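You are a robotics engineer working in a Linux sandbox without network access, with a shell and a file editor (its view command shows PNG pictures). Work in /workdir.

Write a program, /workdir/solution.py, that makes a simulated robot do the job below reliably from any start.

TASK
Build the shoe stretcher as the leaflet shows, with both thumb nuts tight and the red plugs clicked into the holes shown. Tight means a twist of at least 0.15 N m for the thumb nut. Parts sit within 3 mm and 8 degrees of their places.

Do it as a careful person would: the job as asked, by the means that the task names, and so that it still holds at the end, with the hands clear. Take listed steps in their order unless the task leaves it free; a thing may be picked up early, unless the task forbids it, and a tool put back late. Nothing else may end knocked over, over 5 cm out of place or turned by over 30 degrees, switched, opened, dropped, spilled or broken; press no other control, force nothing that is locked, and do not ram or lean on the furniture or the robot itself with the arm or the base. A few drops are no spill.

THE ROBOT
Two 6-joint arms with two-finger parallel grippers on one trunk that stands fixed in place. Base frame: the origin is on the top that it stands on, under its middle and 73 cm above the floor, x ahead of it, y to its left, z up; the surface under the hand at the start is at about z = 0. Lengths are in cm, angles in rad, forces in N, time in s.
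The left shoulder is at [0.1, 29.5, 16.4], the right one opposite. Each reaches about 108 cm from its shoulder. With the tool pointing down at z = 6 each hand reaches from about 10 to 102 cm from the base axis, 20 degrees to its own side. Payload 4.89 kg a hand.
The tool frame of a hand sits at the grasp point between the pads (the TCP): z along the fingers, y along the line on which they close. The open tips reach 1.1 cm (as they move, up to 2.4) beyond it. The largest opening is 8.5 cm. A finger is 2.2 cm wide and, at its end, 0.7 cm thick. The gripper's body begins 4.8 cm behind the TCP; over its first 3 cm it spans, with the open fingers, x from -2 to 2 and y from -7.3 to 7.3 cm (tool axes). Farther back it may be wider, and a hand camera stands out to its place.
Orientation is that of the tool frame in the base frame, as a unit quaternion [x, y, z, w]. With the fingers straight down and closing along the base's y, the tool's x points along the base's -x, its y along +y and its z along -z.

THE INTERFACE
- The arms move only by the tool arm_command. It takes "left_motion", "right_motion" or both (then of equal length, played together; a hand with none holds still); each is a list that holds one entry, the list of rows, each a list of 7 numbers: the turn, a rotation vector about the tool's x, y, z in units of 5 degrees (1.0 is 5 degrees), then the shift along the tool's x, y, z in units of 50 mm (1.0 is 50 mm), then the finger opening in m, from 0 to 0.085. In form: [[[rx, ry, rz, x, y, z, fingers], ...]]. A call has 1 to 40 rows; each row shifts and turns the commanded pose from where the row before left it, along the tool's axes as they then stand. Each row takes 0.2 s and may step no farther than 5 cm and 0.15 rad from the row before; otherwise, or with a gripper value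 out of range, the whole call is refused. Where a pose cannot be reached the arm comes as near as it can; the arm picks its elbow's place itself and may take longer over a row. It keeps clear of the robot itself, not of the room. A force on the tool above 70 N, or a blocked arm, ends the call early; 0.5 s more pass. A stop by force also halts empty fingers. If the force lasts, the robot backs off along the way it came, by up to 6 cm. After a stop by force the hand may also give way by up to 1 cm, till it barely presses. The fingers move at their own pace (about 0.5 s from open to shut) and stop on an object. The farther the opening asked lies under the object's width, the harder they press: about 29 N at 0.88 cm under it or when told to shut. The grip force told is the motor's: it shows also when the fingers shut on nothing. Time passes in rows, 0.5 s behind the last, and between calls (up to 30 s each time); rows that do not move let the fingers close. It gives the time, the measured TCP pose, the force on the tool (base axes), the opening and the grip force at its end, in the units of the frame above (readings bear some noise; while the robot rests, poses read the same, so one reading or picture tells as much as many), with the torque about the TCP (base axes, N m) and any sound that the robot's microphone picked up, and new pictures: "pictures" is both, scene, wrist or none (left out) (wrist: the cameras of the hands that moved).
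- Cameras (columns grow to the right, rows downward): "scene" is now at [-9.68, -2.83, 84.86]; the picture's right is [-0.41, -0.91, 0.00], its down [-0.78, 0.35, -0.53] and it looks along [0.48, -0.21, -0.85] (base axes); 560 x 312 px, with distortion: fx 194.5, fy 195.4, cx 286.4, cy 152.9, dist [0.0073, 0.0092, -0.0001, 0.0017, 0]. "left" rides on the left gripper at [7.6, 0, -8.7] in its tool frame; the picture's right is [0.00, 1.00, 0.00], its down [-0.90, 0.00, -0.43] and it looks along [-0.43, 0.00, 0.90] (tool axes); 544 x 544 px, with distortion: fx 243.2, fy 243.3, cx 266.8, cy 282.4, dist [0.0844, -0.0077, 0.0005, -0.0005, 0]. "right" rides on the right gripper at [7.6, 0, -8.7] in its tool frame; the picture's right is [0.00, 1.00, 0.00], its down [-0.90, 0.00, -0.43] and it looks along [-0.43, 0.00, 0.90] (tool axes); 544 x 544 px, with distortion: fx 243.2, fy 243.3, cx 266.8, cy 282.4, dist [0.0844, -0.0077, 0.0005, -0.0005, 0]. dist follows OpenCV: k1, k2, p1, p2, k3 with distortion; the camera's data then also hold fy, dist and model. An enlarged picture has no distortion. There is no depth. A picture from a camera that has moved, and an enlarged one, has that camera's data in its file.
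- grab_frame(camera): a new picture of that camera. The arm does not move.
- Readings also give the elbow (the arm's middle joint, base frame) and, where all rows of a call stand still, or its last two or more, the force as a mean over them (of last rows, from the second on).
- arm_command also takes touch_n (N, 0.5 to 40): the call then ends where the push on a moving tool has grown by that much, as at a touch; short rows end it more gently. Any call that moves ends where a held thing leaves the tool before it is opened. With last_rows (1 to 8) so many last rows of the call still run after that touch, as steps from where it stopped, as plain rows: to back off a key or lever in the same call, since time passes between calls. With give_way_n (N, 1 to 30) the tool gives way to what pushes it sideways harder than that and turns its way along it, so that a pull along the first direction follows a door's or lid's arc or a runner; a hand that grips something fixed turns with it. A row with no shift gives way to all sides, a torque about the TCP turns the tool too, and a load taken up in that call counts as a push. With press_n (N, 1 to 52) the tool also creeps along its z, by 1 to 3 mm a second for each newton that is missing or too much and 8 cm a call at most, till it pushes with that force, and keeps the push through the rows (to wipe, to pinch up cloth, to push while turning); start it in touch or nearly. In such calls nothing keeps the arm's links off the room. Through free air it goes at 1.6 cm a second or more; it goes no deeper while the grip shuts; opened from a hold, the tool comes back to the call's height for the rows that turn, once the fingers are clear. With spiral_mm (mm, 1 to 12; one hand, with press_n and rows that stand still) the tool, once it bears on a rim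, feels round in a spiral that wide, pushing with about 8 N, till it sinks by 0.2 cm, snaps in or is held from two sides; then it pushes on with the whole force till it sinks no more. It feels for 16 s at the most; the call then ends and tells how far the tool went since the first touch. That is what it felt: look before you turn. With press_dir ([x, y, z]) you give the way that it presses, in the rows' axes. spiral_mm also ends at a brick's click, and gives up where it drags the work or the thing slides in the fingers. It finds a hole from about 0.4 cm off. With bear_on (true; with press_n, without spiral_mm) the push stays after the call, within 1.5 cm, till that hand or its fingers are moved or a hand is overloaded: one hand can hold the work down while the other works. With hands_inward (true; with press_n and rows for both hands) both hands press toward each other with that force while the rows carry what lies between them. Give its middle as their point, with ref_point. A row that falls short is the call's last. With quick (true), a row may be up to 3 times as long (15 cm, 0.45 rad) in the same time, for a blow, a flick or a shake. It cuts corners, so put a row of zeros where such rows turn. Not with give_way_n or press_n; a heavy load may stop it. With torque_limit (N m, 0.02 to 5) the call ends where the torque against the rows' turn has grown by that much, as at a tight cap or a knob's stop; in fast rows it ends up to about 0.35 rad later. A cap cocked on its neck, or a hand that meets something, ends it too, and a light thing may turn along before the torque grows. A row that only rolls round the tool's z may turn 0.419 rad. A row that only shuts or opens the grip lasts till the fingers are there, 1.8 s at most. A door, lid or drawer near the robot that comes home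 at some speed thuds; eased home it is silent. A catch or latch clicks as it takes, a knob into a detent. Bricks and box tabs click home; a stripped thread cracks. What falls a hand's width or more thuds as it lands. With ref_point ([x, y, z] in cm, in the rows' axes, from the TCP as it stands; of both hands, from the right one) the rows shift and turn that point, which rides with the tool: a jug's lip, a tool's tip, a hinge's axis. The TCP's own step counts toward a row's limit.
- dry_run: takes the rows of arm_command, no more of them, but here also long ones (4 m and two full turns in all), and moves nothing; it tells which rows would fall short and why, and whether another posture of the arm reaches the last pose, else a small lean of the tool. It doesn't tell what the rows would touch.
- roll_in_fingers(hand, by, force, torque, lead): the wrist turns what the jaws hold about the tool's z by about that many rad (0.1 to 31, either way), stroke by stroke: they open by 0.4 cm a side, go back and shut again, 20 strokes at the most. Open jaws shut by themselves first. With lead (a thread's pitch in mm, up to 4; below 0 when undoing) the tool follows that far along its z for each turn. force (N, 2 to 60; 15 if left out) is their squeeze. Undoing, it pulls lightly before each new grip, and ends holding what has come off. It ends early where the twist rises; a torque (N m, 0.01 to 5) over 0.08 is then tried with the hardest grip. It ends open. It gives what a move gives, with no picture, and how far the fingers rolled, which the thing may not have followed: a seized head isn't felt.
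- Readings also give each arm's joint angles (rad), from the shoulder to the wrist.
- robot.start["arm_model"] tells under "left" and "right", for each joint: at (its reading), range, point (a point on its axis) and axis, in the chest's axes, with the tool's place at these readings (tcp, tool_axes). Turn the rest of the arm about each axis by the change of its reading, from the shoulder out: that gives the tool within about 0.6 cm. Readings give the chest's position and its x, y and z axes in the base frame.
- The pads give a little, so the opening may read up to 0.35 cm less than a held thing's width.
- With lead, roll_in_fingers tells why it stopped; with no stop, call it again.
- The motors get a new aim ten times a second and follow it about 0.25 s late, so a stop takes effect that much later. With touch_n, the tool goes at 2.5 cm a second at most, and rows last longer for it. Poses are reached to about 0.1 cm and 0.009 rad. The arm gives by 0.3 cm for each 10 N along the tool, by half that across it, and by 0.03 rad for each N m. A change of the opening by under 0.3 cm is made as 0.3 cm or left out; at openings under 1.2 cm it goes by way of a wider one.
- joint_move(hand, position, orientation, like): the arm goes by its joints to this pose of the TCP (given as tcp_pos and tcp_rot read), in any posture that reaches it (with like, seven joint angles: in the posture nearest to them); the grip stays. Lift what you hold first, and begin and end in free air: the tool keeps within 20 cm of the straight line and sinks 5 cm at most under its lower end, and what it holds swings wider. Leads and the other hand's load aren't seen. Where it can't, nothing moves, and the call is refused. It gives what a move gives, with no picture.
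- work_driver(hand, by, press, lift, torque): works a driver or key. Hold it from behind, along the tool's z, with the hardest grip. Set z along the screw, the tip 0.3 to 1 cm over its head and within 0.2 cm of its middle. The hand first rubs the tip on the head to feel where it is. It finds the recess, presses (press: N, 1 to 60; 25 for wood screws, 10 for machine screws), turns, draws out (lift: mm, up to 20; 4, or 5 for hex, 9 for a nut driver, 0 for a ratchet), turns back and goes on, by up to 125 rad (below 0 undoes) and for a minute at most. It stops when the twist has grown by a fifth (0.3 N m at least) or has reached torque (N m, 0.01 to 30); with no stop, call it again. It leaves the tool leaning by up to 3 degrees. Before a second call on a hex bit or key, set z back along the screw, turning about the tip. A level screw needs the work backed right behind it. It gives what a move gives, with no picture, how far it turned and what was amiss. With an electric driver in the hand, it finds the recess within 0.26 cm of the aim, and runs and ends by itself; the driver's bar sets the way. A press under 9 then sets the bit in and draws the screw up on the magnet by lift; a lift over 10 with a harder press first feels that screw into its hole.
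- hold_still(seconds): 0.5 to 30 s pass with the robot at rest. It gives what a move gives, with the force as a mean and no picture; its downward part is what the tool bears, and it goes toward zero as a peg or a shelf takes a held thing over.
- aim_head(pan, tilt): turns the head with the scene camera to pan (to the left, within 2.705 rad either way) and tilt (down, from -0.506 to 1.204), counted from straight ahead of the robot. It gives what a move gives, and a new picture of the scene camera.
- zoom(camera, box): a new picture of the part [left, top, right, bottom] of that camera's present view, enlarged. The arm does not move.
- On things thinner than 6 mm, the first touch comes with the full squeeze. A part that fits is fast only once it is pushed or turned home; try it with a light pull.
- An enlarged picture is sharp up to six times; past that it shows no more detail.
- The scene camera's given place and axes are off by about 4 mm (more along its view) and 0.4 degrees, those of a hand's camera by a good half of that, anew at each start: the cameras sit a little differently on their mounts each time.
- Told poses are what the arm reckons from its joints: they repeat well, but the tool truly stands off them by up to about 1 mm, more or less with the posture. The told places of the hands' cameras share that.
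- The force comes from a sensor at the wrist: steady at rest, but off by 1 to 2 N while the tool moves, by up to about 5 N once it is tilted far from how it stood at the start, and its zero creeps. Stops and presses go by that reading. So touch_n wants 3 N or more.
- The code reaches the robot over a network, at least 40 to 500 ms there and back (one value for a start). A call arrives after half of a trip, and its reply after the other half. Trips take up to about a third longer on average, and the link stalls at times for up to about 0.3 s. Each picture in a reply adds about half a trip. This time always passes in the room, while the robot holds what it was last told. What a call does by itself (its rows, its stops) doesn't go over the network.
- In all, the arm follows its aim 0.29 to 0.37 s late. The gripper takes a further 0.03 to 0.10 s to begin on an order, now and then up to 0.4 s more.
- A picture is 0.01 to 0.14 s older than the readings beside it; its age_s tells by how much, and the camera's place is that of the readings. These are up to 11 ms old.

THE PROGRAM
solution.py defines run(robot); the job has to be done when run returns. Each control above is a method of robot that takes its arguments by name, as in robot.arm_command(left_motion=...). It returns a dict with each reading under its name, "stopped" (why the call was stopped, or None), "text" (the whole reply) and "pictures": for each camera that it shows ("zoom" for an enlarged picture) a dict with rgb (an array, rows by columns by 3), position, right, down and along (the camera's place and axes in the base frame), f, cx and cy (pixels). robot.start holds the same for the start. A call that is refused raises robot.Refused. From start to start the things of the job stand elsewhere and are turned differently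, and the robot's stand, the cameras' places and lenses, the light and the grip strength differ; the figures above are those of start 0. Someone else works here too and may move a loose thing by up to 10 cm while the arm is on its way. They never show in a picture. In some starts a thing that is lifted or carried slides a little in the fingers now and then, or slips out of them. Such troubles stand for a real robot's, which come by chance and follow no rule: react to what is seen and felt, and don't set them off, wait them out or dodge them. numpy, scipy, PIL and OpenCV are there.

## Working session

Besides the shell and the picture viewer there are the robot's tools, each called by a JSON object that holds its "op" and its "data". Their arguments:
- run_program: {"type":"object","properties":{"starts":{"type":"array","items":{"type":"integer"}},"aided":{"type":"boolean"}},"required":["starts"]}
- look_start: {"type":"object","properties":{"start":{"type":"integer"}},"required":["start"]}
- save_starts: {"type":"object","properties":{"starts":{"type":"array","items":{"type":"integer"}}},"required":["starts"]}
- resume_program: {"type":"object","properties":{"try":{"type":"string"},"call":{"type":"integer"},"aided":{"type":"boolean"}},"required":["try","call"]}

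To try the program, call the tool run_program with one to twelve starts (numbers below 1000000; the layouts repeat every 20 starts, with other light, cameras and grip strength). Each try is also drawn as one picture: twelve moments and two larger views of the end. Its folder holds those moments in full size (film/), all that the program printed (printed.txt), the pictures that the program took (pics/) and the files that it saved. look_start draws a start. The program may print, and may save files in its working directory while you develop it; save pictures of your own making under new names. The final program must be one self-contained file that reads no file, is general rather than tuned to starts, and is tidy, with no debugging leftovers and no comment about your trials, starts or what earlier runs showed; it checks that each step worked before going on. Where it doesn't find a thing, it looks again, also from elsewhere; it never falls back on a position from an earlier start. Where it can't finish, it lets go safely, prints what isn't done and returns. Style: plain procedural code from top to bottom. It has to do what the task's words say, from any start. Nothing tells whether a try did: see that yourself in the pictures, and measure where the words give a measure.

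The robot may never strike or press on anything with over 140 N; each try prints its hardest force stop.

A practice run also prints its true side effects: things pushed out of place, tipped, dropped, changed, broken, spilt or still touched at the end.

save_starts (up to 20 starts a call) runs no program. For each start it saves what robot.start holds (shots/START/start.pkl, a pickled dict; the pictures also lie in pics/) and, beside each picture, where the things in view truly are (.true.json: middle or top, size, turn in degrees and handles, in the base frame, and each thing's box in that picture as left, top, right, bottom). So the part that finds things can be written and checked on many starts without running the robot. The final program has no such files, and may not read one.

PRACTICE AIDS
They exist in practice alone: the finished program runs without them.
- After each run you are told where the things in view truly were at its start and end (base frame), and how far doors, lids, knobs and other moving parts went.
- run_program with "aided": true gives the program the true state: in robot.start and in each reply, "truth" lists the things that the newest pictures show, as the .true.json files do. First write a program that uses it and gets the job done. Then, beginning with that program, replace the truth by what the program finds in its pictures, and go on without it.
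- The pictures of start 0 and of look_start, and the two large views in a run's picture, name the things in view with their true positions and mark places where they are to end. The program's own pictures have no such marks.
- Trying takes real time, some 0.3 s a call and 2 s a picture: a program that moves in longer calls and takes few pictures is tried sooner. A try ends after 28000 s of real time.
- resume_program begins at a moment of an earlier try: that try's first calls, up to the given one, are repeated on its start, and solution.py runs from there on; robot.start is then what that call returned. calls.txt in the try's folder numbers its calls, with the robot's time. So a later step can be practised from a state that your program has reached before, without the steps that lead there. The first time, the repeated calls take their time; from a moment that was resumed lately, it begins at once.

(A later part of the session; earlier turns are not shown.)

View /workdir/runs/020_start508/film.png

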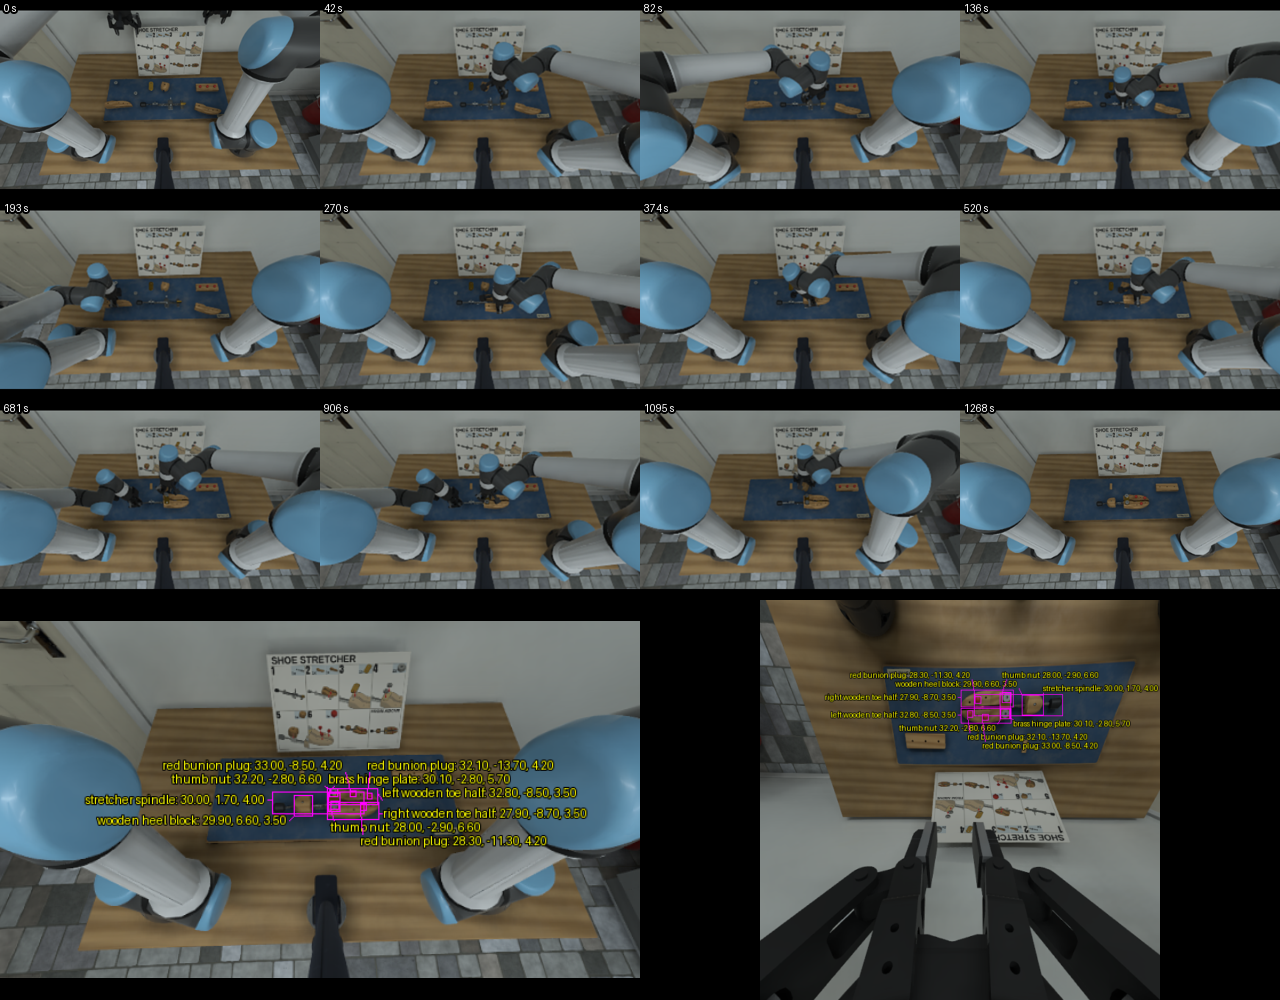

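```bash
cd /workdir && sed -n 160,400p runs/020_start508/log.txt | cut -c1-200
```

```text
  fit034 v[40] spindle q 0.86 [30.39 -2.64  0.99] yaw -90.1 lean [ 0.1 -0.2] | moved [ 0.    0.12 -0.01] [0.2 0.1 0. ]
  fit035 v[40] spindle q 0.86 [30.39 -2.64  1.  ] yaw -90.1 lean [ 0.1 -0.1] | moved [-0.    0.01 -0.  ] [ 0.1  0.1 -0. ]
   <- sight_seat [32.48 -2.65  1.38] yaw -89.5 lean [-0.  0.]
   #119 t203 L 7  [32.84 -7.49 12.05] y-89.4 F[-0.95, -0.23, -0.76] T[0.06, -0.18, 0.01] w3.89 g34.7 
  fit036 v[41] left half q 0.81 [32.46 -2.67  8.49] yaw -89.7 lean [-0.4 -0.3] | moved [-0.01 -0.03  0.02] [ 0.  -0.   0.1]
   #121 t205 L 3  [32.83 -7.49 10.67] y-89.4 F[-0.88, 0.09, -1.36] T[-0.01, -0.14, 0.01] w3.89 g34.9 
  fit037 v[42] left half q 0.82 [32.44 -2.65  7.16] yaw -89.6 lean [0.1 0.2] | moved [0.01 0.02 0.01] [-0.1  0.   0. ]
   #123 t207 L 7  [32.84 -7.48 10.68] y-89.4 F[-0.61, -0.03, -1.35] T[0.0, -0.07, 0.0] w3.89 g34.4 
   #124 t216 L 40 {'touch_n': 4} [32.92 -7.49  5.2 ] y-89.4 F[-0.1, 0.0, 0.8] T[0.04, -0.03, 0.0] w3.89 g34.7 stopped in row 39 (left hand): TOUCH
   #125 t217 L 6 {'touch_n': 4} [32.92 -7.49  5.2 ] y-89.4 F[0.0, 0.0, 0.5] T[0.04, -0.01, 0.01] w3.89 g34.4 stopped in row 3 (left hand): TOUCH
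   #126 t218 L 1  [32.92 -7.5   5.19] y-89.4 F[-0.36, 0.07, 0.06] T[-0.02, -0.09, 0.0] w4.24 g0.1 
   #127 t220 L 7  [32.85 -7.46 12.32] y-89.4 F[-0.76, 0.44, -0.06] T[0.0, -0.1, -0.01] w4.24 g0.0 
== press_on left [324s]
   #129 t225 L 16  [32.71 -8.29 12.31] y0.1 F[-0.62, 0.52, 0.29] T[-0.05, -0.12, -0.01] w0.0 g25.0 
   #130 t228 L 11 {'touch_n': 8} [32.69 -8.28  7.85] y0.1 F[-0.43, -0.05, -0.24] T[0.0, -0.06, 0.0] w0.0 g25.1 
   #131 t231 L 16 {'touch_n': 4} [32.66 -8.28  6.4 ] y0.1 F[-0.4, -0.9, 0.0] T[0.14, -0.07, 0.01] w0.0 g25.5 stopped in row 13 (left hand): TOUCH
   #132 t232 L 6 {'touch_n': 4} [32.66 -8.28  6.39] y0.1 F[-0.4, -0.7, 0.5] T[0.12, -0.06, 0.01] w0.0 g25.3 stopped in row 3 (left hand): TOUCH
   #133 t234 L 5 {'press_n': 12, 'press_dir': [0.01, 0.01, 1.0]} [32.67 -8.29  6.38] y0.1 F[-2.5, 2.1, 11.62] T[0.2, 0.06, 0.02] w0.0 g25.0 
   #134 t236 L 6  [32.68 -8.29  6.9 ] y0.1 F[-1.03, 0.59, -0.36] T[-0.07, -0.14, 0.0] w0.0 g25.4 
   #135 t238 L 6  [32.67 -8.26 12.32] y0.1 F[-0.64, 0.35, 0.03] T[-0.06, -0.09, -0.02] w6.05 g0.1 
   <- press_on -0.010000000000001563
== check_seat left left half [353s]
  fit038 v[43] spindle q 0.77 [30.39 -2.61  1.  ] yaw -90.0 lean [-0.1 -0.1] | moved [-0.04  0.01  0.  ] [ 0.1 -0.1  0. ]
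  jdg039 v[43] left half q 0.77 [32.5  -2.53  1.39] yaw -90.0 lean [-0.1  0.3] | moved [-0.07  0.02  0.01] [-0.3 -0.1 -0. ]
== fit_half right half -1 [354s]
== take right right half [354s]
== inspect right right half [354s]
   #137 t243 L 19  [41.13 17.88 62.97] y-0.5 F[-0.85, 0.57, 1.01] T[-0.02, -0.09, -0.01] w5.99 g0.1 
   #139 t248 R 17  [ 31.87 -25.88  15.35] y5.7 F[-0.23, 0.3, 0.23] T[-0.07, -0.11, -0.01] w1.97 g0.1 
  jdg040 v[44] right half q 0.63 [ 26.16 -21.33   0.99] yaw -105.3 lean [-0.1  0.4] | moved [ 0.09  0.01 -0.01] [-0.4 -0.2  0.1]
   choose_hold fitting_holds right right half at [ 26.17 -21.32   1.  ] yaw -105.3 lean [-0. -0.] 1 goals (1s) -> tool [ 24.54 -25.96   4.52] yaw 74.7 lean [-0. -0.] FLIP w 3.9 open 5.7 goal tool [27.
   #143 t253 R 19  [ 24.53 -25.99  12.37] y-105.1 F[-0.23, 0.51, 0.21] T[-0.06, -0.07, -0.01] w5.75 g0.2 
   #144 t256 R 11 {'touch_n': 8} [ 24.51 -25.97   8.08] y-105.1 F[-0.39, 0.26, 0.86] T[-0.05, -0.02, -0.01] w5.75 g0.0 
  jdg041 v[44, 45] right half q 0.71 [ 26.19 -21.3    1.2 ] yaw -105.4 lean [0.5 0. ] | moved [-0.02  0.01  0.2 ] [-0.1  0.5 -0.1]
  jdg042 v[45] right half q 0.76 [ 26.19 -21.34   1.14] yaw -105.4 lean [0.3 0. ] | moved [ 0.03  0.01 -0.06] [ 0.  -0.2 -0. ]
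   #146 t258 R 3  [ 24.5  -25.99   8.  ] y-105.6 F[-0.55, 0.31, 0.7] T[-0.07, -0.1, 0.0] w5.75 g0.1 
   #147 t261 R 9 {'touch_n': 6} [ 24.51 -25.95   4.52] y-105.6 F[-0.23, 0.21, 0.78] T[-0.04, -0.04, 0.01] w5.75 g0.0 
   #148 t262 R 1  [ 24.51 -25.95   4.53] y-105.6 F[-0.46, 0.3, 1.42] T[-0.08, 0.02, 0.01] w3.89 g34.6 
   #149 t264 R 6  [ 24.52 -26.01   5.95] y-105.6 F[-0.53, 0.22, -1.14] T[-0.01, -0.08, 0.0] w3.89 g35.1 
   #150 t266 R 7  [ 24.54 -26.01  12.33] y-105.6 F[-0.23, 0.19, -1.21] T[-0.05, 0.02, 0.01] w3.89 g34.7 
  fit043 v[46] right half q 0.82 [ 26.11 -21.34   8.94] yaw -105.5 lean [ 0.3 -0.1] | moved [-0.01 -0.08  0.13] [ 0.   0.3 -0.1]
   <- take [28.28 -2.6   1.38] yaw -90.5 lean [ 0. -0.]
== put_on right spindle [386s]
== sight_seat right spindle [386s]
   #154 t270 R 12  [22.71 -8.48 12.31] y-90.6 F[-0.38, 0.32, -0.73] T[0.05, -0.08, -0.01] w3.89 g34.4 
  fit044 v[47] spindle q 0.64 [30.39 -2.68  1.01] yaw -89.8 lean [-0.2  0.1] | moved [0.08 0.01 0.01] [-0.1 -0.2  0.3]
  fit045 v[47] spindle q 0.65 [30.39 -2.7   1.01] yaw -89.7 lean [-0.1 -0.1] | moved [ 0.03 -0.    0.01] [ 0.1 -0.1  0.1]
   <- sight_seat [28.29 -2.71  1.38] yaw -90.2 lean [0. 0.]
   #156 t273 R 7  [28.04 -7.66 11.82] y-90.1 F[-0.44, 0.34, -0.52] T[-0.05, -0.06, 0.0] w3.89 g35.1 
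  fit046 v[48] right half q 0.82 [28.3  -2.74  8.38] yaw -90.0 lean [-0.1  0. ] | moved [-0.03 -0.02 -0.02] [-0.2 -0.   0. ]
   #158 t274 R 3  [27.93 -7.65 10.65] y-90.1 F[-0.38, 0.37, -0.62] T[-0.1, -0.08, 0.01] w3.89 g34.6 
  fit047 v[49] right half q 0.83 [28.2  -2.72  7.24] yaw -90.0 lean [-0.1  0. ] | moved [-0.    0.01  0.03] [ 0.  0. -0.]
   #160 t277 R 7  [28.01 -7.63 10.61] y-90.5 F[-0.47, 0.56, -1.15] T[-0.11, -0.08, 0.0] w3.89 g34.6 
   #161 t278 R 40 {'touch_n': 4} [28.05 -7.63 10.37] y-90.5 F[-0.3, 0.5, -0.8] T[-0.07, -0.04, 0.0] w3.89 g34.6 stopped in row 5 (right hand): TOUCH
   #162 t280 R 4  [28.02 -7.61 10.8 ] y-90.5 F[-0.29, 0.23, -1.07] T[-0.06, -0.07, -0.01] w3.89 g34.9 
== sight_seat right spindle [418s]
   #165 t283 R 7  [22.77 -8.65 12.33] y-90.5 F[-0.35, 0.56, -0.84] T[-0.12, -0.05, -0.01] w3.89 g34.5 
  fit048 v[50] spindle q 0.62 [30.4  -2.69  1.01] yaw -89.7 lean [-0.2  0.1] | moved [0.02 0.   0.01] [-0.1 -0.2  0. ]
  fit049 v[50] spindle q 0.63 [30.4  -2.7   1.01] yaw -89.7 lean [-0.1 -0.1] | moved [ 0.02 -0.    0.01] [ 0.1 -0.1  0.1]
   <- sight_seat [28.3  -2.71  1.38] yaw -90.2 lean [ 0. -0.]
   #167 t285 R 7  [28.01 -7.63 11.85] y-90.0 F[-0.32, 0.39, -0.71] T[-0.06, 0.0, 0.0] w3.89 g35.0 
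  fit050 v[51] right half q 0.82 [28.24 -2.71  8.4 ] yaw -89.8 lean [-0.  -0.1] | moved [ 0.   -0.04 -0.03] [0.1 0.1 0.1]
   #169 t287 R 3  [27.99 -7.64 10.63] y-90.5 F[-0.28, 0.31, -0.64] T[0.0, -0.08, 0.0] w3.89 g34.7 
  fit051 v[52] right half q 0.83 [28.26 -2.75  7.21] yaw -90.3 lean [-0.  -0.1] | moved [0.03 0.   0.03] [ 0.  -0.1  0. ]
   #171 t289 R 7  [28.03 -7.59 10.61] y-90.8 F[-0.34, 0.6, -0.96] T[-0.11, -0.06, -0.01] w3.89 g34.9 
   #172 t291 R 40 {'touch_n': 4} [28.03 -7.6  10.4 ] y-90.9 F[-0.2, 0.7, -0.5] T[-0.11, -0.02, -0.01] w3.89 g34.9 stopped in row 4 (right hand): TOUCH
   #173 t292 R 4  [28.02 -7.59 10.93] y-90.8 F[-0.32, 0.31, -1.21] T[-0.05, -0.04, 0.0] w3.89 g34.7 
== sight_seat right spindle [443s]
   #176 t295 R 7  [22.83 -8.67 12.24] y-90.4 F[-0.13, 0.24, -0.81] T[-0.05, 0.03, 0.0] w3.89 g35.2 
  fit052 v[53] spindle q 0.62 [30.41 -2.68  1.01] yaw -89.7 lean [-0.1  0. ] | moved [0.   0.   0.01] [-0.  -0.1 -0. ]
  fit053 v[53] spindle q 0.63 [30.41 -2.7   1.  ] yaw -89.7 lean [-0.  -0.1] | moved [0.03 0.   0.  ] [ 0.1 -0.   0.1]
   <- sight_seat [28.3  -2.72  1.38] yaw -90.2 lean [ 0. -0.]
   #178 t298 R 7  [28.05 -7.58 11.87] y-90.3 F[-0.72, -0.17, -0.41] T[-0.01, -0.11, 0.01] w3.89 g35.0 
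  fit054 v[54] right half q 0.82 [28.31 -2.62  8.59] yaw -89.9 lean [ 1.4 -0.1] | moved [-0.04 -0.    0.1 ] [-0.1  1.   0.2]
   #180 t299 R 3  [28.06 -7.67 10.59] y-90.3 F[-0.3, 0.53, -0.33] T[-0.05, -0.04, 0.0] w3.89 g34.6 
  fit055 v[55] right half q 0.83 [28.28 -2.81  7.19] yaw -89.9 lean [-0.1 -0.1] | moved [ 0.01 -0.03  0.02] [ 0.1  0.  -0. ]
   #182 t302 R 7  [28.11 -7.56 10.54] y-90.5 F[-0.41, 0.75, -0.84] T[-0.15, -0.03, 0.0] w3.89 g34.6 
   #183 t304 R 7  [28.18 -7.61 10.62] y-90.7 F[-0.43, 0.5, -0.99] T[-0.14, -0.05, -0.01] w3.89 g34.9 
   #184 t306 R 7  [28.19 -7.52 10.59] y-90.3 F[-0.43, 0.41, -0.75] T[-0.07, -0.07, 0.0] w3.89 g34.5 
   #185 t308 R 7  [28.25 -7.59 10.61] y-90.7 F[-0.06, 0.28, -1.03] T[-0.04, -0.01, -0.01] w3.89 g35.2 
   #186 t310 R 7  [28.14 -7.57 10.57] y-90.7 F[-0.5, 0.07, -0.78] T[0.03, -0.09, 0.01] w3.89 g34.9 
   #187 t313 R 7  [28.23 -7.55 10.66] y-90.5 F[-0.34, 0.66, -0.93] T[-0.12, -0.03, 0.0] w3.89 g35.3 
   #188 t314 R 40 {'touch_n': 4} [28.25 -7.56 10.31] y-90.5 F[-0.3, 0.6, -0.8] T[-0.1, -0.03, 0.0] w3.89 g35.0 stopped in row 5 (right hand): TOUCH
   #189 t318 R 40 {'touch_n': 4} [28.22 -7.51  8.25] y-90.5 F[-0.6, 0.1, -0.1] T[-0.03, -0.08, 0.01] w3.89 g35.4 stopped in row 16 (right hand): TOUCH
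   #190 t320 R 27 {'touch_n': 4} [28.22 -7.52  8.25] y-90.5 F[-1.0, -0.6, 0.8] T[0.03, -0.07, 0.03] w3.89 g35.1 stopped in row 3 (right hand): TOUCH
   #191 t322 R 9  [28.19 -7.48 10.93] y-90.5 F[-0.23, 0.45, -1.26] T[-0.09, -0.03, -0.03] w3.89 g35.1 
== sight_seat right spindle [509s]
   #194 t325 R 7  [22.75 -8.6  12.26] y-91.0 F[-0.21, 0.44, -0.85] T[-0.09, 0.02, -0.01] w3.89 g35.0 
  fit056 v[56] spindle q 0.58 [30.41 -2.66  1.  ] yaw -89.7 lean [ 0.1 -0.2] | moved [-0.02  0.   -0.  ] [0.2 0.1 0.1]
  fit057 v[56] spindle q 0.60 [30.4  -2.67  1.  ] yaw -89.6 lean [ 0.1 -0.1] | moved [0. 0. 0.] [0.1 0.1 0. ]
   <- sight_seat [28.29 -2.69  1.38] yaw -90.1 lean [-0. -0.]
   #196 t327 R 7  [28.02 -7.55 11.84] y-90.5 F[-0.42, 0.32, -0.61] T[-0.03, -0.08, -0.01] w3.89 g34.6 
  fit058 v[57] right half q 0.20 [28.28 -2.83  8.57] yaw -90.2 lean [0.3 0.3] | moved [0.16 0.02 0.11] [-0.5  0.2 -0.2]
  fit059 v[57] right half q 0.16 [28.33 -2.75  9.49] yaw -91.6 lean [ 5.  -1.3] | moved [0.14 0.07 0.65] [ 1.1  0.3 -1.6]
  fit060 v[57] right half q 0.12 [28.17 -2.93  7.94] yaw -89.2 lean [-4.1 -0.6] | moved [ 0.1  -0.09 -0.14] [0.5 0.4 0.8]
  fit061 v[57] right half q 0.24 [28.33 -2.45  9.79] yaw -90.3 lean [14.9  0.2] | moved [-0.11  0.07  0.51] [-0.4  5.6 -0.3]
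  fit062 v[57] right half q 0.10 [27.91 -2.97  7.92] yaw -87.0 lean [-9.6 -1.7] | moved [ 0.02 -0.35  0.22] [ 1.6 -0.6  3. ]
  fit063 v[57] right half q 0.36 [28.35 -2.39 10.41] yaw -90.4 lean [18.8  0.2] | moved [-0.22  0.08  0.64] [-0.4  4.3 -0.3]
  fit064 v[57] right half q 0.10 [28.13 -3.24  7.3 ] yaw -89.0 lean [-15.1  -0.7] | moved [ 0.02 -0.13  0.  ] [ 0.7 -0.9  1.1]
  fit065 v[57] right half q 0.80 [28.22 -2.51 10.81] yaw -89.2 lean [22.1 -0.5] | moved [-0.12 -0.04  0.56] [0.2 1.9 0.8]
   #198 t330 R 5  [28.03 -6.98 10.1 ] y-91.1 F[0.34, 0.59, -1.2] T[-0.11, 0.05, -0.02] w3.89 g34.6 
  fit066 v[58] right half q 0.79 [28.25 -2.75  7.26] yaw -89.9 lean [-0.2 -0.2] | moved [ 0.04 -0.01  0.02] [ 0. -0.  0.]
   #200 t332 R 7  [27.99 -6.95 10.06] y-91.2 F[0.36, 0.39, -1.21] T[-0.04, 0.04, -0.03] w3.89 g34.6 
   #201 t334 R 7  [27.96 -6.93 10.04] y-91.2 F[0.41, 0.18, -1.18] T[0.0, 0.0, -0.01] w3.89 g35.0 
   #202 t337 R 7  [27.93 -6.9  10.03] y-91.1 F[0.05, 0.28, -1.65] T[-0.06, -0.01, 0.01] w3.89 g34.5 
   #203 t343 R 40 {'touch_n': 4} [27.94 -6.96  5.72] y-91.1 F[-0.2, 0.7, -0.3] T[-0.07, 0.07, -0.02] w3.89 g35.0 stopped in row 31 (right hand): TOUCH
   #204 t345 R 14 {'touch_n': 4} [27.93 -6.96  5.7 ] y-91.1 F[-0.6, 1.2, 0.0] T[-0.15, 0.02, -0.01] w3.89 g34.6 stopped in row 3 (right hand): TOUCH
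   #205 t346 R 3  [27.94 -6.96  5.96] y-92.0 F[0.29, 0.6, -1.55] T[-0.15, 0.01, -0.03] w3.89 g34.7 
   #206 t348 R 15 {'touch_n': 4} [27.92 -6.94  5.66] y-92.0 F[-0.7, 0.7, -0.6] T[-0.1, 0.06, -0.02] w3.89 g34.4 stopped in row 5 (right hand): TOUCH
   #207 t349 R 3  [27.81 -6.96  5.94] y-93.0 F[0.31, 0.8, -1.66] T[-0.15, 0.04, -0.03] w3.89 g34.8 
   #208 t351 R 15 {'touch_n': 4} [27.8  -6.97  5.4 ] y-93.0 F[0.7, 0.7, -0.3] T[-0.14, 0.1, -0.05] w3.89 g35.1 stopped in row 6 (right hand): TOUCH
   #209 t352 R 12 {'touch_n': 4} [27.79 -6.96  5.4 ] y-93.0 F[0.2, 1.1, 0.2] T[-0.09, 0.06, -0.04] w3.89 g35.0 stopped in row 3 (right hand): TOUCH
   #210 t354 R 3  [27.72 -6.96  5.71] y-94.1 F[0.73, 0.55, -1.57] T[-0.12, 0.08, -0.06] w3.89 g34.3 
   #211 t355 R 14 {'touch_n': 4} [27.71 -6.9   5.4 ] y-94.1 F[0.4, 0.9, -0.7] T[-0.08, 0.08, -0.03] w3.89 g34.8 stopped in row 5 (right hand): TOUCH
   #212 t356 R 12 {'touch_n': 4} [27.7  -6.9   5.39] y-94.2 F[0.1, 0.3, -0.4] T[-0.09, 0.03, -0.02] w3.89 g34.8 stopped in row 3 (right hand): TOUCH
   #213 t360 R 15  [27.71 -6.89 10.29] y-94.1 F[0.38, 0.43, -2.05] T[-0.12, 0.01, -0.01] w3.89 g34.7 
== sight_seat right spindle [605s]
   #216 t363 R 7  [22.7  -7.98 12.3 ] y-91.3 F[0.88, 0.67, -1.3] T[-0.11, 0.16, -0.07] w3.89 g35.0 
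  fit067 v[59] spindle q 0.63 [30.43 -2.75  1.  ] yaw -89.5 lean [-0.  -0.2] | moved [0.08 0.03 0.  ] [ 0.2 -0.   0.2]
  fit068 v[59] spindle q 0.67 [30.43 -2.75  1.  ] yaw -89.5 lean [-0.  -0.1] | moved [0.01 0.01 0.  ] [ 0.1 -0.  -0.1]
   <- sight_seat [28.32 -2.77  1.38] yaw -90.1 lean [0. 0.]
   #218 t366 R 7  [28.11 -7.06 11.25] y-91.3 F[0.86, 0.62, -0.94] T[-0.07, 0.05, -0.03] w3.89 g34.2 
  fit069 v[60] right half q 0.78 [28.36 -2.81  8.42] yaw -90.2 lean [-0.  0.] | moved [-0.01  0.02 -0.  ] [ 0.  -0.1 -0. ]
   #220 t367 R 3  [28.02 -7.04 10.44] y-91.3 F[0.59, 0.48, -1.37] T[-0.09, 0.05, -0.02] w3.89 g35.0 
  fit070 v[61] right half q 0.79 [28.27 -2.81  7.6 ] yaw -90.3 lean [-0. -0.] | moved [ 0.02  0.   -0.01] [ 0. -0. -0.]
   #222 t370 R 7  [28.1  -6.96 10.33] y-91.2 F[0.35, 0.61, -1.77] T[-0.11, 0.03, -0.02] w3.89 g34.7 
   #223 t372 R 7  [28.08 -6.82 10.33] y-91.3 F[0.42, 0.51, -1.5] T[-0.1, 0.03, -0.02] w3.89 g34.6 
   #224 t374 R 40 {'touch_n': 4} [28.07 -6.89  9.58] y-91.2 F[0.7, 0.4, -1.5] T[-0.08, 0.08, -0.05] w3.89 g34.8 stopped in row 8 (right hand): TOUCH
   #225 t376 R 40 {'touch_n': 4} [28.08 -6.91  9.32] y-91.2 F[0.4, 0.6, -1.0] T[-0.08, 0.05, -0.03] w3.89 g35.1 stopped in row 4 (right hand): TOUCH
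   #226 t378 R 5  [28.06 -6.83 10.42] y-91.2 F[0.85, 0.65, -2.31] T[-0.17, 0.1, -0.06] w3.89 g34.7 
== sight_seat right spindle [642s]
   #229 t380 R 7  [22.73 -8.18 12.26] y-90.9 F[0.83, 0.56, -1.28] T[-0.08, 0.13, -0.06] w3.89 g35.2 
  fit071 v[62] spindle q 0.65 [30.44 -2.76  1.  ] yaw -89.6 lean [-0.1 -0.2] | moved [0.01 0.02 0.  ] [ 0.2 -0.1 -0.1]
  fit072 v[62] spindle q 0.70 [30.43 -2.76  1.01] yaw -89.6 lean [-0.1 -0.1] | moved [0.01 0.01 0.01] [ 0.1 -0.1 -0. ]
   <- sight_seat [28.32 -2.77  1.38] yaw -90.1 lean [-0. -0.]
   #231 t383 R 7  [28.1  -7.05 11.24] y-91.2 F[0.64, 0.34, -1.39] T[-0.06, 0.04, -0.02] w3.89 g34.0 
  fit073 v[63] right half q 0.50 [28.4  -2.8   8.85] yaw -90.5 lean [4.7 0.5] | moved [-0.02  0.05  0.45] [-0.7  4.8 -0.3]
  fit074 v[63] right half q 0.77 [28.35 -2.72  8.98] yaw -90.0 lean [ 5.4 -0.4] | moved [-0.04 -0.    0.18] [0.1 0.9 0.2]
   #233 t384 R 3  [28.12 -6.87 10.25] y-90.9 F[0.75, 0.56, -1.18] T[-0.1, 0.08, -0.06] w3.89 g35.2 
  fit075 v[64] right half q 0.76 [28.32 -2.8   7.56] yaw -90.0 lean [0.  0.2] | moved [ 0.04 -0.01 -0.04] [ 0.1 -0.1 -0. ]
   #235 t387 R 7  [28.11 -6.91 10.3 ] y-91.3 F[1.11, 0.69, -2.12] T[-0.17, 0.13, -0.09] w3.89 g35.0 
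   #236 t389 R 7  [28.14 -6.98 10.27] y-91.5 F[0.91, 0.55, -1.48] T[-0.1, 0.15, -0.09] w3.89 g35.0 
   #237 t391 R 7  [28.05 -6.93 10.29] y-91.2 F[0.96, 0.84, -1.58] T[-0.14, 0.09, -0.06] w3.89 g34.9 
   #238 t393 R 7  [28.12 -6.91 10.3 ] y-91.1 F[1.04, 0.33, -1.56] T[-0.14, 0.14, -0.08] w3.89 g34.2 
   #239 t396 R 7  [28.05 -7.06 10.3 ] y-91.1 F[1.18, 0.4, -1.83] T[-0.07, 0.15, -0.09] w3.89 g34.8 
   #240 t398 R 7  [28.12 -6.98 10.3 ] y-91.2 F[0.6, 0.49, -1.81] T[-0.15, 0.05, -0.04] w3.89 g34.8 
   #241 t403 R 40 {'touch_n': 4} [28.07 -6.97  7.12] y-91.2 F[0.7, 1.8, -1.3] T[-0.29, 0.08, -0.04] w3.89 g34.4 stopped in row 24 (right hand): TOUCH
   #242 t405 R 24 {'touch_n': 4} [28.07 -6.96  7.09] y-91.2 F[0.9, 1.2, -1.4] T[-0.16, 0.08, -0.05] w3.89 g34.4 stopped in row 3 (right hand): TOUCH
   #243 t407 R 10  [28.08 -7.03 10.17] y-91.2 F[1.11, 0.6, -2.16] T[-0.18, 0.11, -0.09] w3.89 g34.4 
PRINT fit_half: the right half does not go on
== clear_hands [708s]
== put_aside right [708s]
   #244 t409 R 4  [28.09 -7.04 12.32] y-91.2 F[0.69, 0.43, -1.83] T[-0.13, 0.08, -0.07] w3.89 g34.4 
== set_down right [711s]
   #246 t412 R 13  [ 27.47 -27.29  12.3 ] y-91.2 F[0.71, 0.56, -2.02] T[-0.19, 0.08, -0.07] w3.89 g34.6 
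   #247 t421 R 40 {'touch_n': 4} [ 27.55 -27.37   6.4 ] y-91.2 F[0.7, 0.6, -1.4] T[-0.11, 0.1, -0.05] w3.89 g35.4 
   #248 t426 R 22 {'touch_n': 4} [ 27.5  -27.34   3.75] y-91.2 F[1.0, 0.6, 0.0] T[-0.11, 0.11, -0.1] w3.89 g34.7 stopped in row 21 (right hand): TOUCH
   #249 t427 R 5 {'touch_n': 4} [ 27.49 -27.34   3.75] y-91.2 F[-0.1, 1.2, 1.1] T[-0.09, 0.13, -0.06] w3.89 g34.4 stopped in row 2 (right hand): TOUCH
   #250 t428 R 1  [ 27.49 -27.34   3.75] y-91.2 F[0.8, 0.5, -0.4] T[-0.12, 0.08, -0.04] w5.13 g0.1 
   #251 t431 R 8  [ 27.49 -27.33  12.33] y-91.2 F[0.65, 0.56, -1.05] T[-0.16, 0.08, -0.07] w5.13 g0.0 
== fit_half right half -1 [749s]
== find right half [749s]
   #253 t435 R 17  [ 37.4  -23.04  21.97] y-0.1 F[-0.21, -0.09, 0.15] T[0.0, 0.02, -0.02] w5.13 g0.1 
  jdg076 v[66] spindle q 0.56 [30.3  -2.69  1.02] yaw -89.1 lean [-0.1  0.8] | moved [-0.06 -0.12  0.02] [-0.8 -0.1  0.5]
   #257 t438 R 7  [ 37.29 -34.99  21.99] y-0.1 F[-0.23, -0.33, 0.48] T[-0.07, -0.05, 0.02] w5.13 g0.1 
  jdg077 v[68] spindle q 0.60 [30.36 -2.58  1.01] yaw -88.9 lean [0.  0.6] | moved [-0.11  0.02  0.01] [-0.5  0.1  0.1]
  search v[65, 67] right half (6s): 0.45 [ 27.72 -23.21   1.35] yaw -90.6 lean [ 1.1 -1.2] ; 0.45 [ 27.72 -23.2    1.38] yaw -90.6 lean [ 1.1 -1.2] ; 0.44 [ 28.24 -32.01   6.5 ] yaw 90.1 lean [-4.1  6
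  best078 v[65, 67] right half q 0.45 [ 27.72 -23.21   1.35] yaw -90.6 lean [ 1.1 -1.2] | moved [ 0. -0.  0.] [-0.  0. -0.]
   #261 t446 R 7  [ 34.9  -29.13  15.57] y-1.1 F[0.05, 0.35, -0.02] T[-0.07, -0.03, 0.0] w5.13 g0.1 
   #264 t449 R 7  [ 25.87 -28.92  13.4 ] y-0.6 F[-0.37, 0.6, -0.38] T[-0.09, 0.03, 0.0] w5.13 g0.0 
   #267 t453 R 13  [ 26.66 -30.36  13.53] y67.6 F[-0.29, 0.67, -0.19] T[-0.08, -0.07, -0.01] w5.13 g0.1 
  search v[69, 70, 71] right half (11s): 0.66 [ 27.67 -23.22   1.14] yaw -90.2 lean [0.2 0.6] ; 0.66 [ 27.67 -23.22   1.14] yaw -90.2 lean [0.2 0.6] ; 0.26 [ 27.3  -32.56   4.59] yaw 87.5 lean [-9.9 -
  best079 v[69, 70, 71] right half q 0.66 [ 27.67 -23.22   1.14] yaw -90.2 lean [0.2 0.6] | moved [0. 0. 0.] [-0.  0.  0.]
== inspect right spindle [789s]
   #270 t468 R 14  [36.64  5.06 16.1 ] y43.3 F[-0.3, -0.01, 0.07] T[0.05, -0.05, -0.01] w5.13 g0.0 
  jdg080 v[72] spindle q 0.60 [30.29 -2.74  1.03] yaw -89.1 lean [-0.4  0.4] | moved [ 0.16 -0.1   0.03] [-0.4 -0.4 -0.1]
== take right right half [801s]
== inspect right right half [801s]
   #273 t472 R 13  [ 34.78 -29.07  15.23] y-1.4 F[0.01, -0.31, -0.23] T[-0.06, 0.01, -0.01] w5.13 g0.0 
  jdg081 v[73] right half q 0.61 [ 27.67 -23.22   0.99] yaw -90.1 lean [-0.1  0.5] | moved [-0.01 -0.02 -0.01] [-0.5 -0.1  0. ]
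   choose_hold fitting_holds right right half at [ 27.69 -23.21   1.  ] yaw -90.1 lean [0. 0.] 1 goals (1s) -> tool [ 27.33 -28.11   4.52] yaw 89.9 lean [0. 0.] FLIP w 3.9 open 5.7 goal tool [27.9  -7
   #277 t477 R 16  [ 27.36 -28.16  12.3 ] y-89.8 F[0.05, 0.32, 0.16] T[-0.11, -0.04, -0.01] w5.72 g0.1 
   #278 t480 R 11 {'touch_n': 8} [ 27.41 -28.1    8.06] y-90.3 F[0.22, -0.25, 0.5] T[0.04, 0.02, -0.01] w5.72 g0.1 
  jdg082 v[73, 74] right half q 0.70 [ 27.7  -23.19   1.23] yaw -90.2 lean [0.7 0.1] | moved [-0.02  0.01  0.23] [-0.1  0.7 -0.1]
  jdg083 v[74] right half q 0.77 [ 27.7  -23.24   1.14] yaw -90.2 lean [0.3 0.2] | moved [ 0.05  0.   -0.09] [-0.1 -0.3 -0. ]
   #280 t482 R 3  [ 27.31 -28.1    7.96] y-90.3 F[0.09, -0.19, 0.68] T[0.02, 0.0, 0.0] w5.72 g0.1 
   #281 t484 R 9 {'touch_n': 6} [ 27.31 -28.09   4.61] y-90.3 F[-0.59, 0.13, 0.07] T[-0.06, -0.11, -0.02] w5.72 g0.0 
   #282 t485 R 1  [ 27.32 -28.09   4.65] y-90.4 F[-0.91, 0.13, 1.99] T[-0.16, 0.02, -0.09] w3.89 g34.8 
   #283 t487 R 6  [ 27.32 -28.11   6.01] y-90.3 F[-0.49, 0.04, -1.31] T[-0.02, -0.04, -0.01] w3.89 g34.6 
   #284 t490 R 7  [ 27.34 -28.02  12.33] y-90.3 F[-0.37, 0.14, -1.22] T[-0.04, -0.04, -0.01] w3.89 g35.0 
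  fit084 v[75] right half q 0.79 [ 27.61 -23.14   8.83] yaw -90.2 lean [ 0.3 -0.1] | moved [-0.01 -0.11  0.11] [0.1 0.3 0. ]
   <- take [28.21 -2.76  1.38] yaw -89.6 lean [ 0. -0.]
== put_on right spindle [826s]
== sight_seat right spindle [827s]
   #288 t493 R 12  [22.63 -8.84 12.26] y-89.5 F[-0.34, 0.35, -0.91] T[0.02, -0.02, 0.0] w3.89 g34.4 
  fit085 v[76] spindle q 0.64 [30.41 -2.82  1.03] yaw -89.2 lean [-0.5  0.3] | moved [0.1  0.09 0.03] [-0.3 -0.5 -0.1]
  fit086 v[76] spindle q 0.66 [30.42 -2.83  1.01] yaw -89.0 lean [-0.1 -0.1] | moved [ 0.04 -0.01  0.01] [ 0.1 -0.1  0.2]
   <- sight_seat [28.31 -2.86  1.38] yaw -89.5 lean [0. 0.]
   #290 t496 R 7  [28.17 -7.71 11.95] y-89.5 F[-0.64, -0.04, -0.52] T[-0.04, -0.1, -0.01] w3.89 g34.5 
  fit087 v[77] right half q 0.82 [28.32 -2.89  8.4 ] yaw -89.2 lean [-0.1  0.3] | moved [ 0.03 -0.04 -0.01] [-0.1 -0.   0.1]
   #292 t498 R 3  [28.1  -7.74 10.78] y-90.0 F[-0.26, 0.24, -0.97] T[-0.04, -0.06, 0.01] w3.89 g34.4 
  fit088 v[78] right half q 0.83 [28.31 -2.91  7.21] yaw -89.7 lean [-0.1 -0.1] | moved [-0.   -0.   -0.02] [-0.1 -0.  -0. ]
   #294 t500 R 7  [28.05 -7.64 10.74] y-90.0 F[-0.69, 0.07, -1.16] T[-0.04, -0.11, -0.01] w3.89 g35.0 
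   #295 t502 R 7  [28.18 -7.68 10.76] y-90.0 F[-0.34, 0.08, -0.98] T[-0.04, -0.04, -0.01] w3.89 g34.8 
   #296 t505 R 7  [28.05 -7.73 10.73] y-90.3 F[-0.25, -0.07, -1.01] T[0.03, -0.03, 0.0] w3.89 g34.8 
   #297 t507 R 7  [28.1  -7.68 10.78] y-90.3 F[-0.58, 0.14, -1.05] T[-0.04, -0.1, -0.01] w3.89 g35.1 
   #298 t508 R 40 {'touch_n': 4} [28.1  -7.67 10.48] y-90.2 F[-0.9, 0.1, 0.1] T[-0.04, -0.08, 0.01] w3.89 g35.3 stopped in row 4 (right hand): TOUCH
   #299 t510 R 4  [28.06 -7.69 11.11] y-90.3 F[-0.24, 0.07, -1.55] T[-0.01, -0.03, -0.01] w3.89 g34.7 
== sight_seat right spindle [867s]
   #302 t512 R 7  [22.87 -8.88 12.25] y-89.8 F[-0.13, 0.12, -1.1] T[0.03, -0.01, -0.01] w3.89 g34.6 
  fit089 v[79] spindle q 0.65 [30.4  -2.84  1.03] yaw -89.2 lean [-0.5  0.3] | moved [ 0.05 -0.03  0.03] [-0.4 -0.5  0. ]
  fit090 v[79] spindle q 0.66 [30.41 -2.84  1.01] yaw -89.0 lean [-0.1 -0.1] | moved [ 0.03 -0.01  0.01] [ 0.1 -0.1  0.1]
   <- sight_seat [28.3  -2.88  1.38] yaw -89.5 lean [-0. -0.]
   #304 t515 R 7  [28.11 -7.72 12.01] y-89.8 F[-0.82, 0.4, -0.38] T[-0.05, -0.15, 0.0] w3.89 g34.3 
  fit091 v[80] right half q 0.82 [28.28 -2.86  8.49] yaw -89.4 lean [0.3 0.2] | moved [-0.02 -0.01  0.02] [-0.1  0.2  0.2]
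   #306 t517 R 3  [28.1  -7.72 10.78] y-89.8 F[-0.29, 0.31, -0.6] T[-0.07, -0.03, -0.01] w3.89 g35.4 
  fit092 v[81] right half q 0.82 [28.33 -2.86  7.23] yaw -89.4 lean [-0.1 -0.3] | moved [-0.03  0.02  0.02] [-0.   0.1 -0. ]
   #308 t518 R 40 {'touch_n': 4} [28.12 -7.69 10.52] y-89.8 F[-0.3, 0.1, -0.8] T[-0.03, -0.04, -0.01] w3.89 g35.8 stopped in row 4 (right hand): TOUCH
   #309 t520 R 4  [28.1  -7.7  11.02] y-89.8 F[-0.45, 0.26, -1.1] T[-0.03, -0.09, -0.01] w3.89 g34.7 
== sight_seat right spindle [887s]
   #312 t523 R 7  [22.77 -8.8  12.26] y-90.2 F[-0.4, 0.24, -0.84] T[-0.01, -0.03, 0.0] w3.89 g34.5 
  fit093 v[82] spindle q 0.63 [30.43 -2.86  1.03] yaw -89.1 lean [-0.5  0.5] | moved [0.04 0.01 0.03] [-0.5 -0.5  0. ]
  fit094 v[82] spindle q 0.63 [30.43 -2.86  1.01] yaw -89.0 lean [-0.1 -0.1] | moved [ 0.03 -0.02  0.01] [ 0.1 -0.1  0.1]
   <- sight_seat [28.33 -2.89  1.38] yaw -89.5 lean [ 0. -0.]
   #314 t525 R 7  [28.15 -7.72 12.05] y-90.2 F[-0.46, 0.05, -0.61] T[-0.03, -0.12, 0.0] w3.89 g35.2 
  fit095 v[83] right half q 0.82 [28.34 -2.85  8.5 ] yaw -89.8 lean [0. 0.] | moved [-0.01 -0.03 -0.01] [ 0.1 -0.  -0.1]
   #316 t527 R 3  [28.12 -7.84 10.69] y-89.7 F[-0.06, -0.01, -0.62] T[-0.01, 0.0, 0.0] w3.89 g34.7 
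  fit096 v[84] right half q 0.82 [28.28 -2.97  7.15] yaw -89.3 lean [-0.  0.] | moved [0.   0.01 0.01] [-0. -0.  0.]
   #318 t529 R 7  [28.22 -7.8  10.73] y-89.7 F[-0.2, 0.18, -0.67] T[-0.08, -0.01, -0.01] w3.89 g34.7 
   #319 t532 R 7  [28.28 -7.73 10.71] y-89.6 F[-0.39, 0.32, -1.15] T[-0.08, -0.08, 0.01] w3.89 g34.9 
   #320 t533 R 40 {'touch_n': 4} [28.3  -7.72 10.58] y-89.6 F[-0.2, 0.1, -0.1] T[-0.01, -0.06, -0.01] w3.89 g34.4 stopped in row 3 (right hand): TOUCH
   #321 t534 R 4  [28.28 -7.72 11.03] y-89.6 F[-0.27, 0.1, -1.57] T[-0.04, -0.04, -0.01] w3.89 g34.3 
== sight_seat right spindle [917s]
   #324 t537 R 7  [22.89 -8.89 12.33] y-90.2 F[-0.34, 0.15, -1.38] T[-0.07, 0.0, -0.02] w3.89 g34.9 
  fit097 v[85] spindle q 0.65 [30.4  -2.85  1.03] yaw -89.1 lean [-0.5  0.4] | moved [ 0.01 -0.04  0.03] [-0.4 -0.5 -0. ]
  fit098 v[85] spindle q 0.65 [30.41 -2.85  1.01] yaw -89.0 lean [-0.1 -0.1] | moved [ 0.03 -0.01  0.01] [ 0.1 -0.1  0.1]
   <- sight_seat [28.31 -2.89  1.38] yaw -89.5 lean [-0.  0.]
   #326 t540 R 7  [28.13 -7.79 11.96] y-90.2 F[-0.3, 0.14, -0.61] T[-0.03, -0.04, -0.02] w3.89 g34.8 
  fit099 v[86] right half q 0.82 [28.35 -2.9   8.45] yaw -89.6 lean [ 0.5 -0.1] | moved [-0.  0. -0.] [0.  0.2 0.1]
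   #328 t541 R 3  [28.03 -7.73 10.79] y-89.6 F[-0.04, 0.09, -0.69] T[0.0, 0.01, 0.0] w3.89 g35.2 
   #329 t543 R 3  [28.12 -7.77 10.77] y-90.1 F[-0.37, 0.09, -0.62] T[-0.03, -0.05, -0.01] w3.89 g34.8 
```

```bash
cd /workdir && sed -n 400,425p runs/020_start508/log.txt | cut -c1-200; grep -h "<- calibrate" runs/020_*/log.txt | awk 'NR%2==0' | cut -c1-160
```

```text
   #329 t543 R 3  [28.12 -7.77 10.77] y-90.1 F[-0.37, 0.09, -0.62] T[-0.03, -0.05, -0.01] w3.89 g34.8 
  fit100 v[87] right half q 0.83 [28.33 -2.91  7.21] yaw -89.6 lean [-0.  -0.1] | moved [-0.    0.01 -0.01] [ 0.1 -0.1 -0.1]
   #331 t545 R 7  [28.01 -7.72 10.77] y-90.4 F[-0.04, -0.15, -0.85] T[0.05, -0.03, 0.0] w3.89 g34.6 
   #332 t547 R 7  [28.03 -7.72 10.77] y-90.5 F[0.06, -0.13, -1.15] T[0.01, 0.0, 0.0] w3.89 g34.9 
   #333 t550 R 7  [27.95 -7.71 10.69] y-90.3 F[-0.22, 0.02, -1.01] T[-0.01, -0.03, -0.02] w3.89 g34.6 
   #334 t558 R 40 {'touch_n': 4} [27.96 -7.7   5.54] y-90.3 F[-1.1, 0.1, 0.1] T[-0.05, -0.04, -0.01] w3.89 g35.0 stopped in row 37 (right hand): TOUCH
   #335 t559 R 8 {'touch_n': 4} [27.96 -7.7   5.51] y-90.3 F[-0.6, 0.1, 1.1] T[-0.06, -0.06, 0.0] w3.89 g35.0 stopped in row 3 (right hand): TOUCH
   #336 t560 R 1  [28.   -7.7   5.53] y-90.3 F[0.78, 0.13, 0.73] T[-0.03, -0.03, 0.03] w4.24 g1.0 
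   #337 t562 R 7  [28.02 -7.74 12.26] y-90.3 F[-0.42, -0.08, -0.58] T[0.02, -0.09, -0.01] w4.21 g0.0 
== press_on right [977s]
   #339 t567 R 16  [28.21 -8.4  12.25] y0.8 F[-0.51, 0.35, 0.13] T[-0.06, -0.11, 0.0] w0.0 g28.6 
   #340 t570 R 11 {'touch_n': 8} [28.25 -8.56  8.  ] y0.8 F[-0.15, -0.01, 0.54] T[0.05, -0.01, -0.01] w0.0 g27.9 
   #341 t573 R 16 {'touch_n': 4} [28.17 -8.55  6.39] y0.8 F[-0.7, 0.2, 1.0] T[-0.03, -0.1, 0.01] w0.0 g28.3 stopped in row 14 (right hand): TOUCH
   #342 t575 R 5 {'touch_n': 4} [28.18 -8.54  6.37] y0.8 F[-0.6, 0.4, 0.8] T[-0.05, -0.1, 0.01] w0.0 g27.9 stopped in row 3 (right hand): TOUCH
   #343 t576 R 5 {'press_n': 12, 'press_dir': [0.0, 0.01, 1.0]} [28.18 -8.54  6.36] y0.8 F[-2.64, -1.7, 10.57] T[-0.07, -0.02, 0.0] w0.0 g24.9 
   #344 t578 R 6  [28.15 -8.55  6.9 ] y0.8 F[-0.3, 0.0, -0.3] T[-0.03, -0.08, -0.01] w0.0 g28.2 
   #345 t580 R 6  [28.19 -8.54 12.3 ] y1.3 F[-0.57, -0.08, -0.3] T[0.0, -0.06, -0.01] w5.99 g0.1 
   <- press_on -0.0300000000000038
== check_seat right right half [1005s]
  fit101 v[88] spindle q 0.83 [30.69 -2.79  1.02] yaw -88.7 lean [-0.4 -0.3] | moved [-0.03  0.27  0.02] [ 0.3 -0.4  0.5]
  jdg102 v[88] right half q 0.79 [28.39 -2.82  1.52] yaw -89.4 lean [0.1 1.8] | moved [ 0.   -0.18  0.14] [-1.8  0.1 -0.7]
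== fit_plate [1006s]
== take left plate [1006s]
== inspect left plate [1006s]
   #347 t585 R 18  [ 41.05 -18.18  62.95] y-0.2 F[-0.8, -0.25, 0.62] T[0.04, -0.09, -0.02] w5.99 g0.0 
   #349 t590 L 17  [49.15  3.44 14.08] y-28.6 F[-0.33, 0.1, -0.08] T[-0.01, -0.14, 0.01] w5.99 g0.1 
   <- calibrate [-0.03  0.11  0.09] [ 0.  -0.1  0. ] [15.09 -8.47  1.05] yaw 135.2 lean [-0.1  0. ] misfit 1.04
   <- calibrate [ 0.05 -0.01  0.05] [0.  0.3 0.1] [15.01 -8.48  1.02] yaw 135.3 lean [-0.2 -0. ] misfit 1.42
   <- calibrate [-0.06 -0.11  0.1 ] [-0.   0.1  0.2] [28.98 -9.94  1.06] yaw -89.9 lean [0.  0.4] misfit 1.12
   <- calibrate [ 0.17 -0.15  0.16] [ 0.  0. -0.] [ 29.02 -10.02   1.05] yaw -90.0 lean [-0.1  0.2] misfit 1.35
   <- calibrate [-0.08 -0.09  0.81] [-0.2  0.1  0.1] [26.46 -9.64  1.09] yaw -93.0 lean [0.1 0.4] misfit 2.70
   <- calibrate [ 0.14  0.19 -0.09] [-0.1  0.1 -0. ] [26.46 -9.62  1.01] yaw -93.0 lean [0.  0.2] misfit 1.57
   <- calibrate [ 0.11  0.29 -0.34] [0.  0.2 0.2] [23.53  0.53  1.08] yaw -89.4 lean [0.1 0.3] misfit 2.36
   <- calibrate [-0.19  0.05  0.56] [0.1 0.1 0. ] [23.58  0.44  1.01] yaw -89.5 lean [0.  0.3] misfit 1.86
   <- calibrate [0.04 0.14 0.26] [ 0.1  0.1 -0.1] [ 26.06 -13.04   1.09] yaw -109.4 lean [0.1 0. ] misfit 1.18
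   <- calibrate [-0.11  0.22  0.13] [-0.2 -0.1 -0.1] [ 26.   -12.98   1.02] yaw -109.3 lean [0.2 0.2] misfit 0.83
   <- calibrate [0.13 0.22 0.4 ] [-0.3 -0.1 -0.1] [28.86 -4.97  1.11] yaw -90.2 lean [0.1 0.5] misfit 1.38
   <- calibrate [ 0.06 -0.17 -0.57] [0.2 0.3 0.1] [28.95 -4.93  1.01] yaw -90.1 lean [0.1 0.3] misfit 1.90
   <- calibrate [0.07 0.19 0.06] [0.1 0.1 0.1] [16.4   3.41  1.1 ] yaw 143.4 lean [-0.3 -0.1] misfit 1.63
   <- calibrate [-0.02 -0.15 -0.28] [ 0.2 -0.1  0.1] [16.35  3.33  1.02] yaw 143.6 lean [-0.3 -0.1] misfit 1.51
   <- calibrate [0.18 0.13 0.13] [ 0.2 -0.1  0. ] [30.61  1.32  1.04] yaw 25.0 lean [0.1 0. ] misfit 1.37
   <- calibrate [0.1  0.23 0.14] [ 0. -0.  0.] [30.68  1.35  1.04] yaw 24.9 lean [0.2 0.1] misfit 0.77
   <- calibrate [-0.22 -0.09 -0.1 ] [ 0.1 -0.1  0. ] [28.65 -2.96  1.06] yaw -89.6 lean [0.1 0.4] misfit 0.98
   <- calibrate [-0.11  0.06  0.61] [-0.2 -0.1 -0.1] [28.6  -3.02  1.01] yaw -89.7 lean [0.  0.4] misfit 2.37
   <- calibrate [-0.03  0.06  0.05] [-0.1  0.1  0. ] [27.57 -7.01  1.08] yaw 87.2 lean [0.2 0.3] misfit 2.49
   <- calibrate [ 0.35  0.01 -0.07] [ 0.1  0.1 -0. ] [27.6  -7.09  1.06] yaw 87.3 lean [-0.   0.2] misfit 1.18
   <- calibrate [ 0.09 -0.13 -0.03] [0.2 0.1 0.1] [ 24.1  -14.97   1.07] yaw -89.9 lean [0.1 0.3] misfit 1.07
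   <- calibrate [-0.21  0.06 -0.42] [ 0.2 -0.   0.1] [ 24.08 -15.06   1.05] yaw -89.9 lean [0.  0.1] misfit 1.41
   <- calibrate [-0.2  -0.02 -0.06] [0.  0.1 0.1] [ 22.2  -10.34   1.08] yaw 94.5 lean [0.  0.3] misfit 1.86
   <- calibrate [0.08 0.11 0.11] [-0.  -0.1 -0.2] [ 22.25 -10.37   1.06] yaw 94.4 lean [-0.1  0.2] misfit 0.89
```

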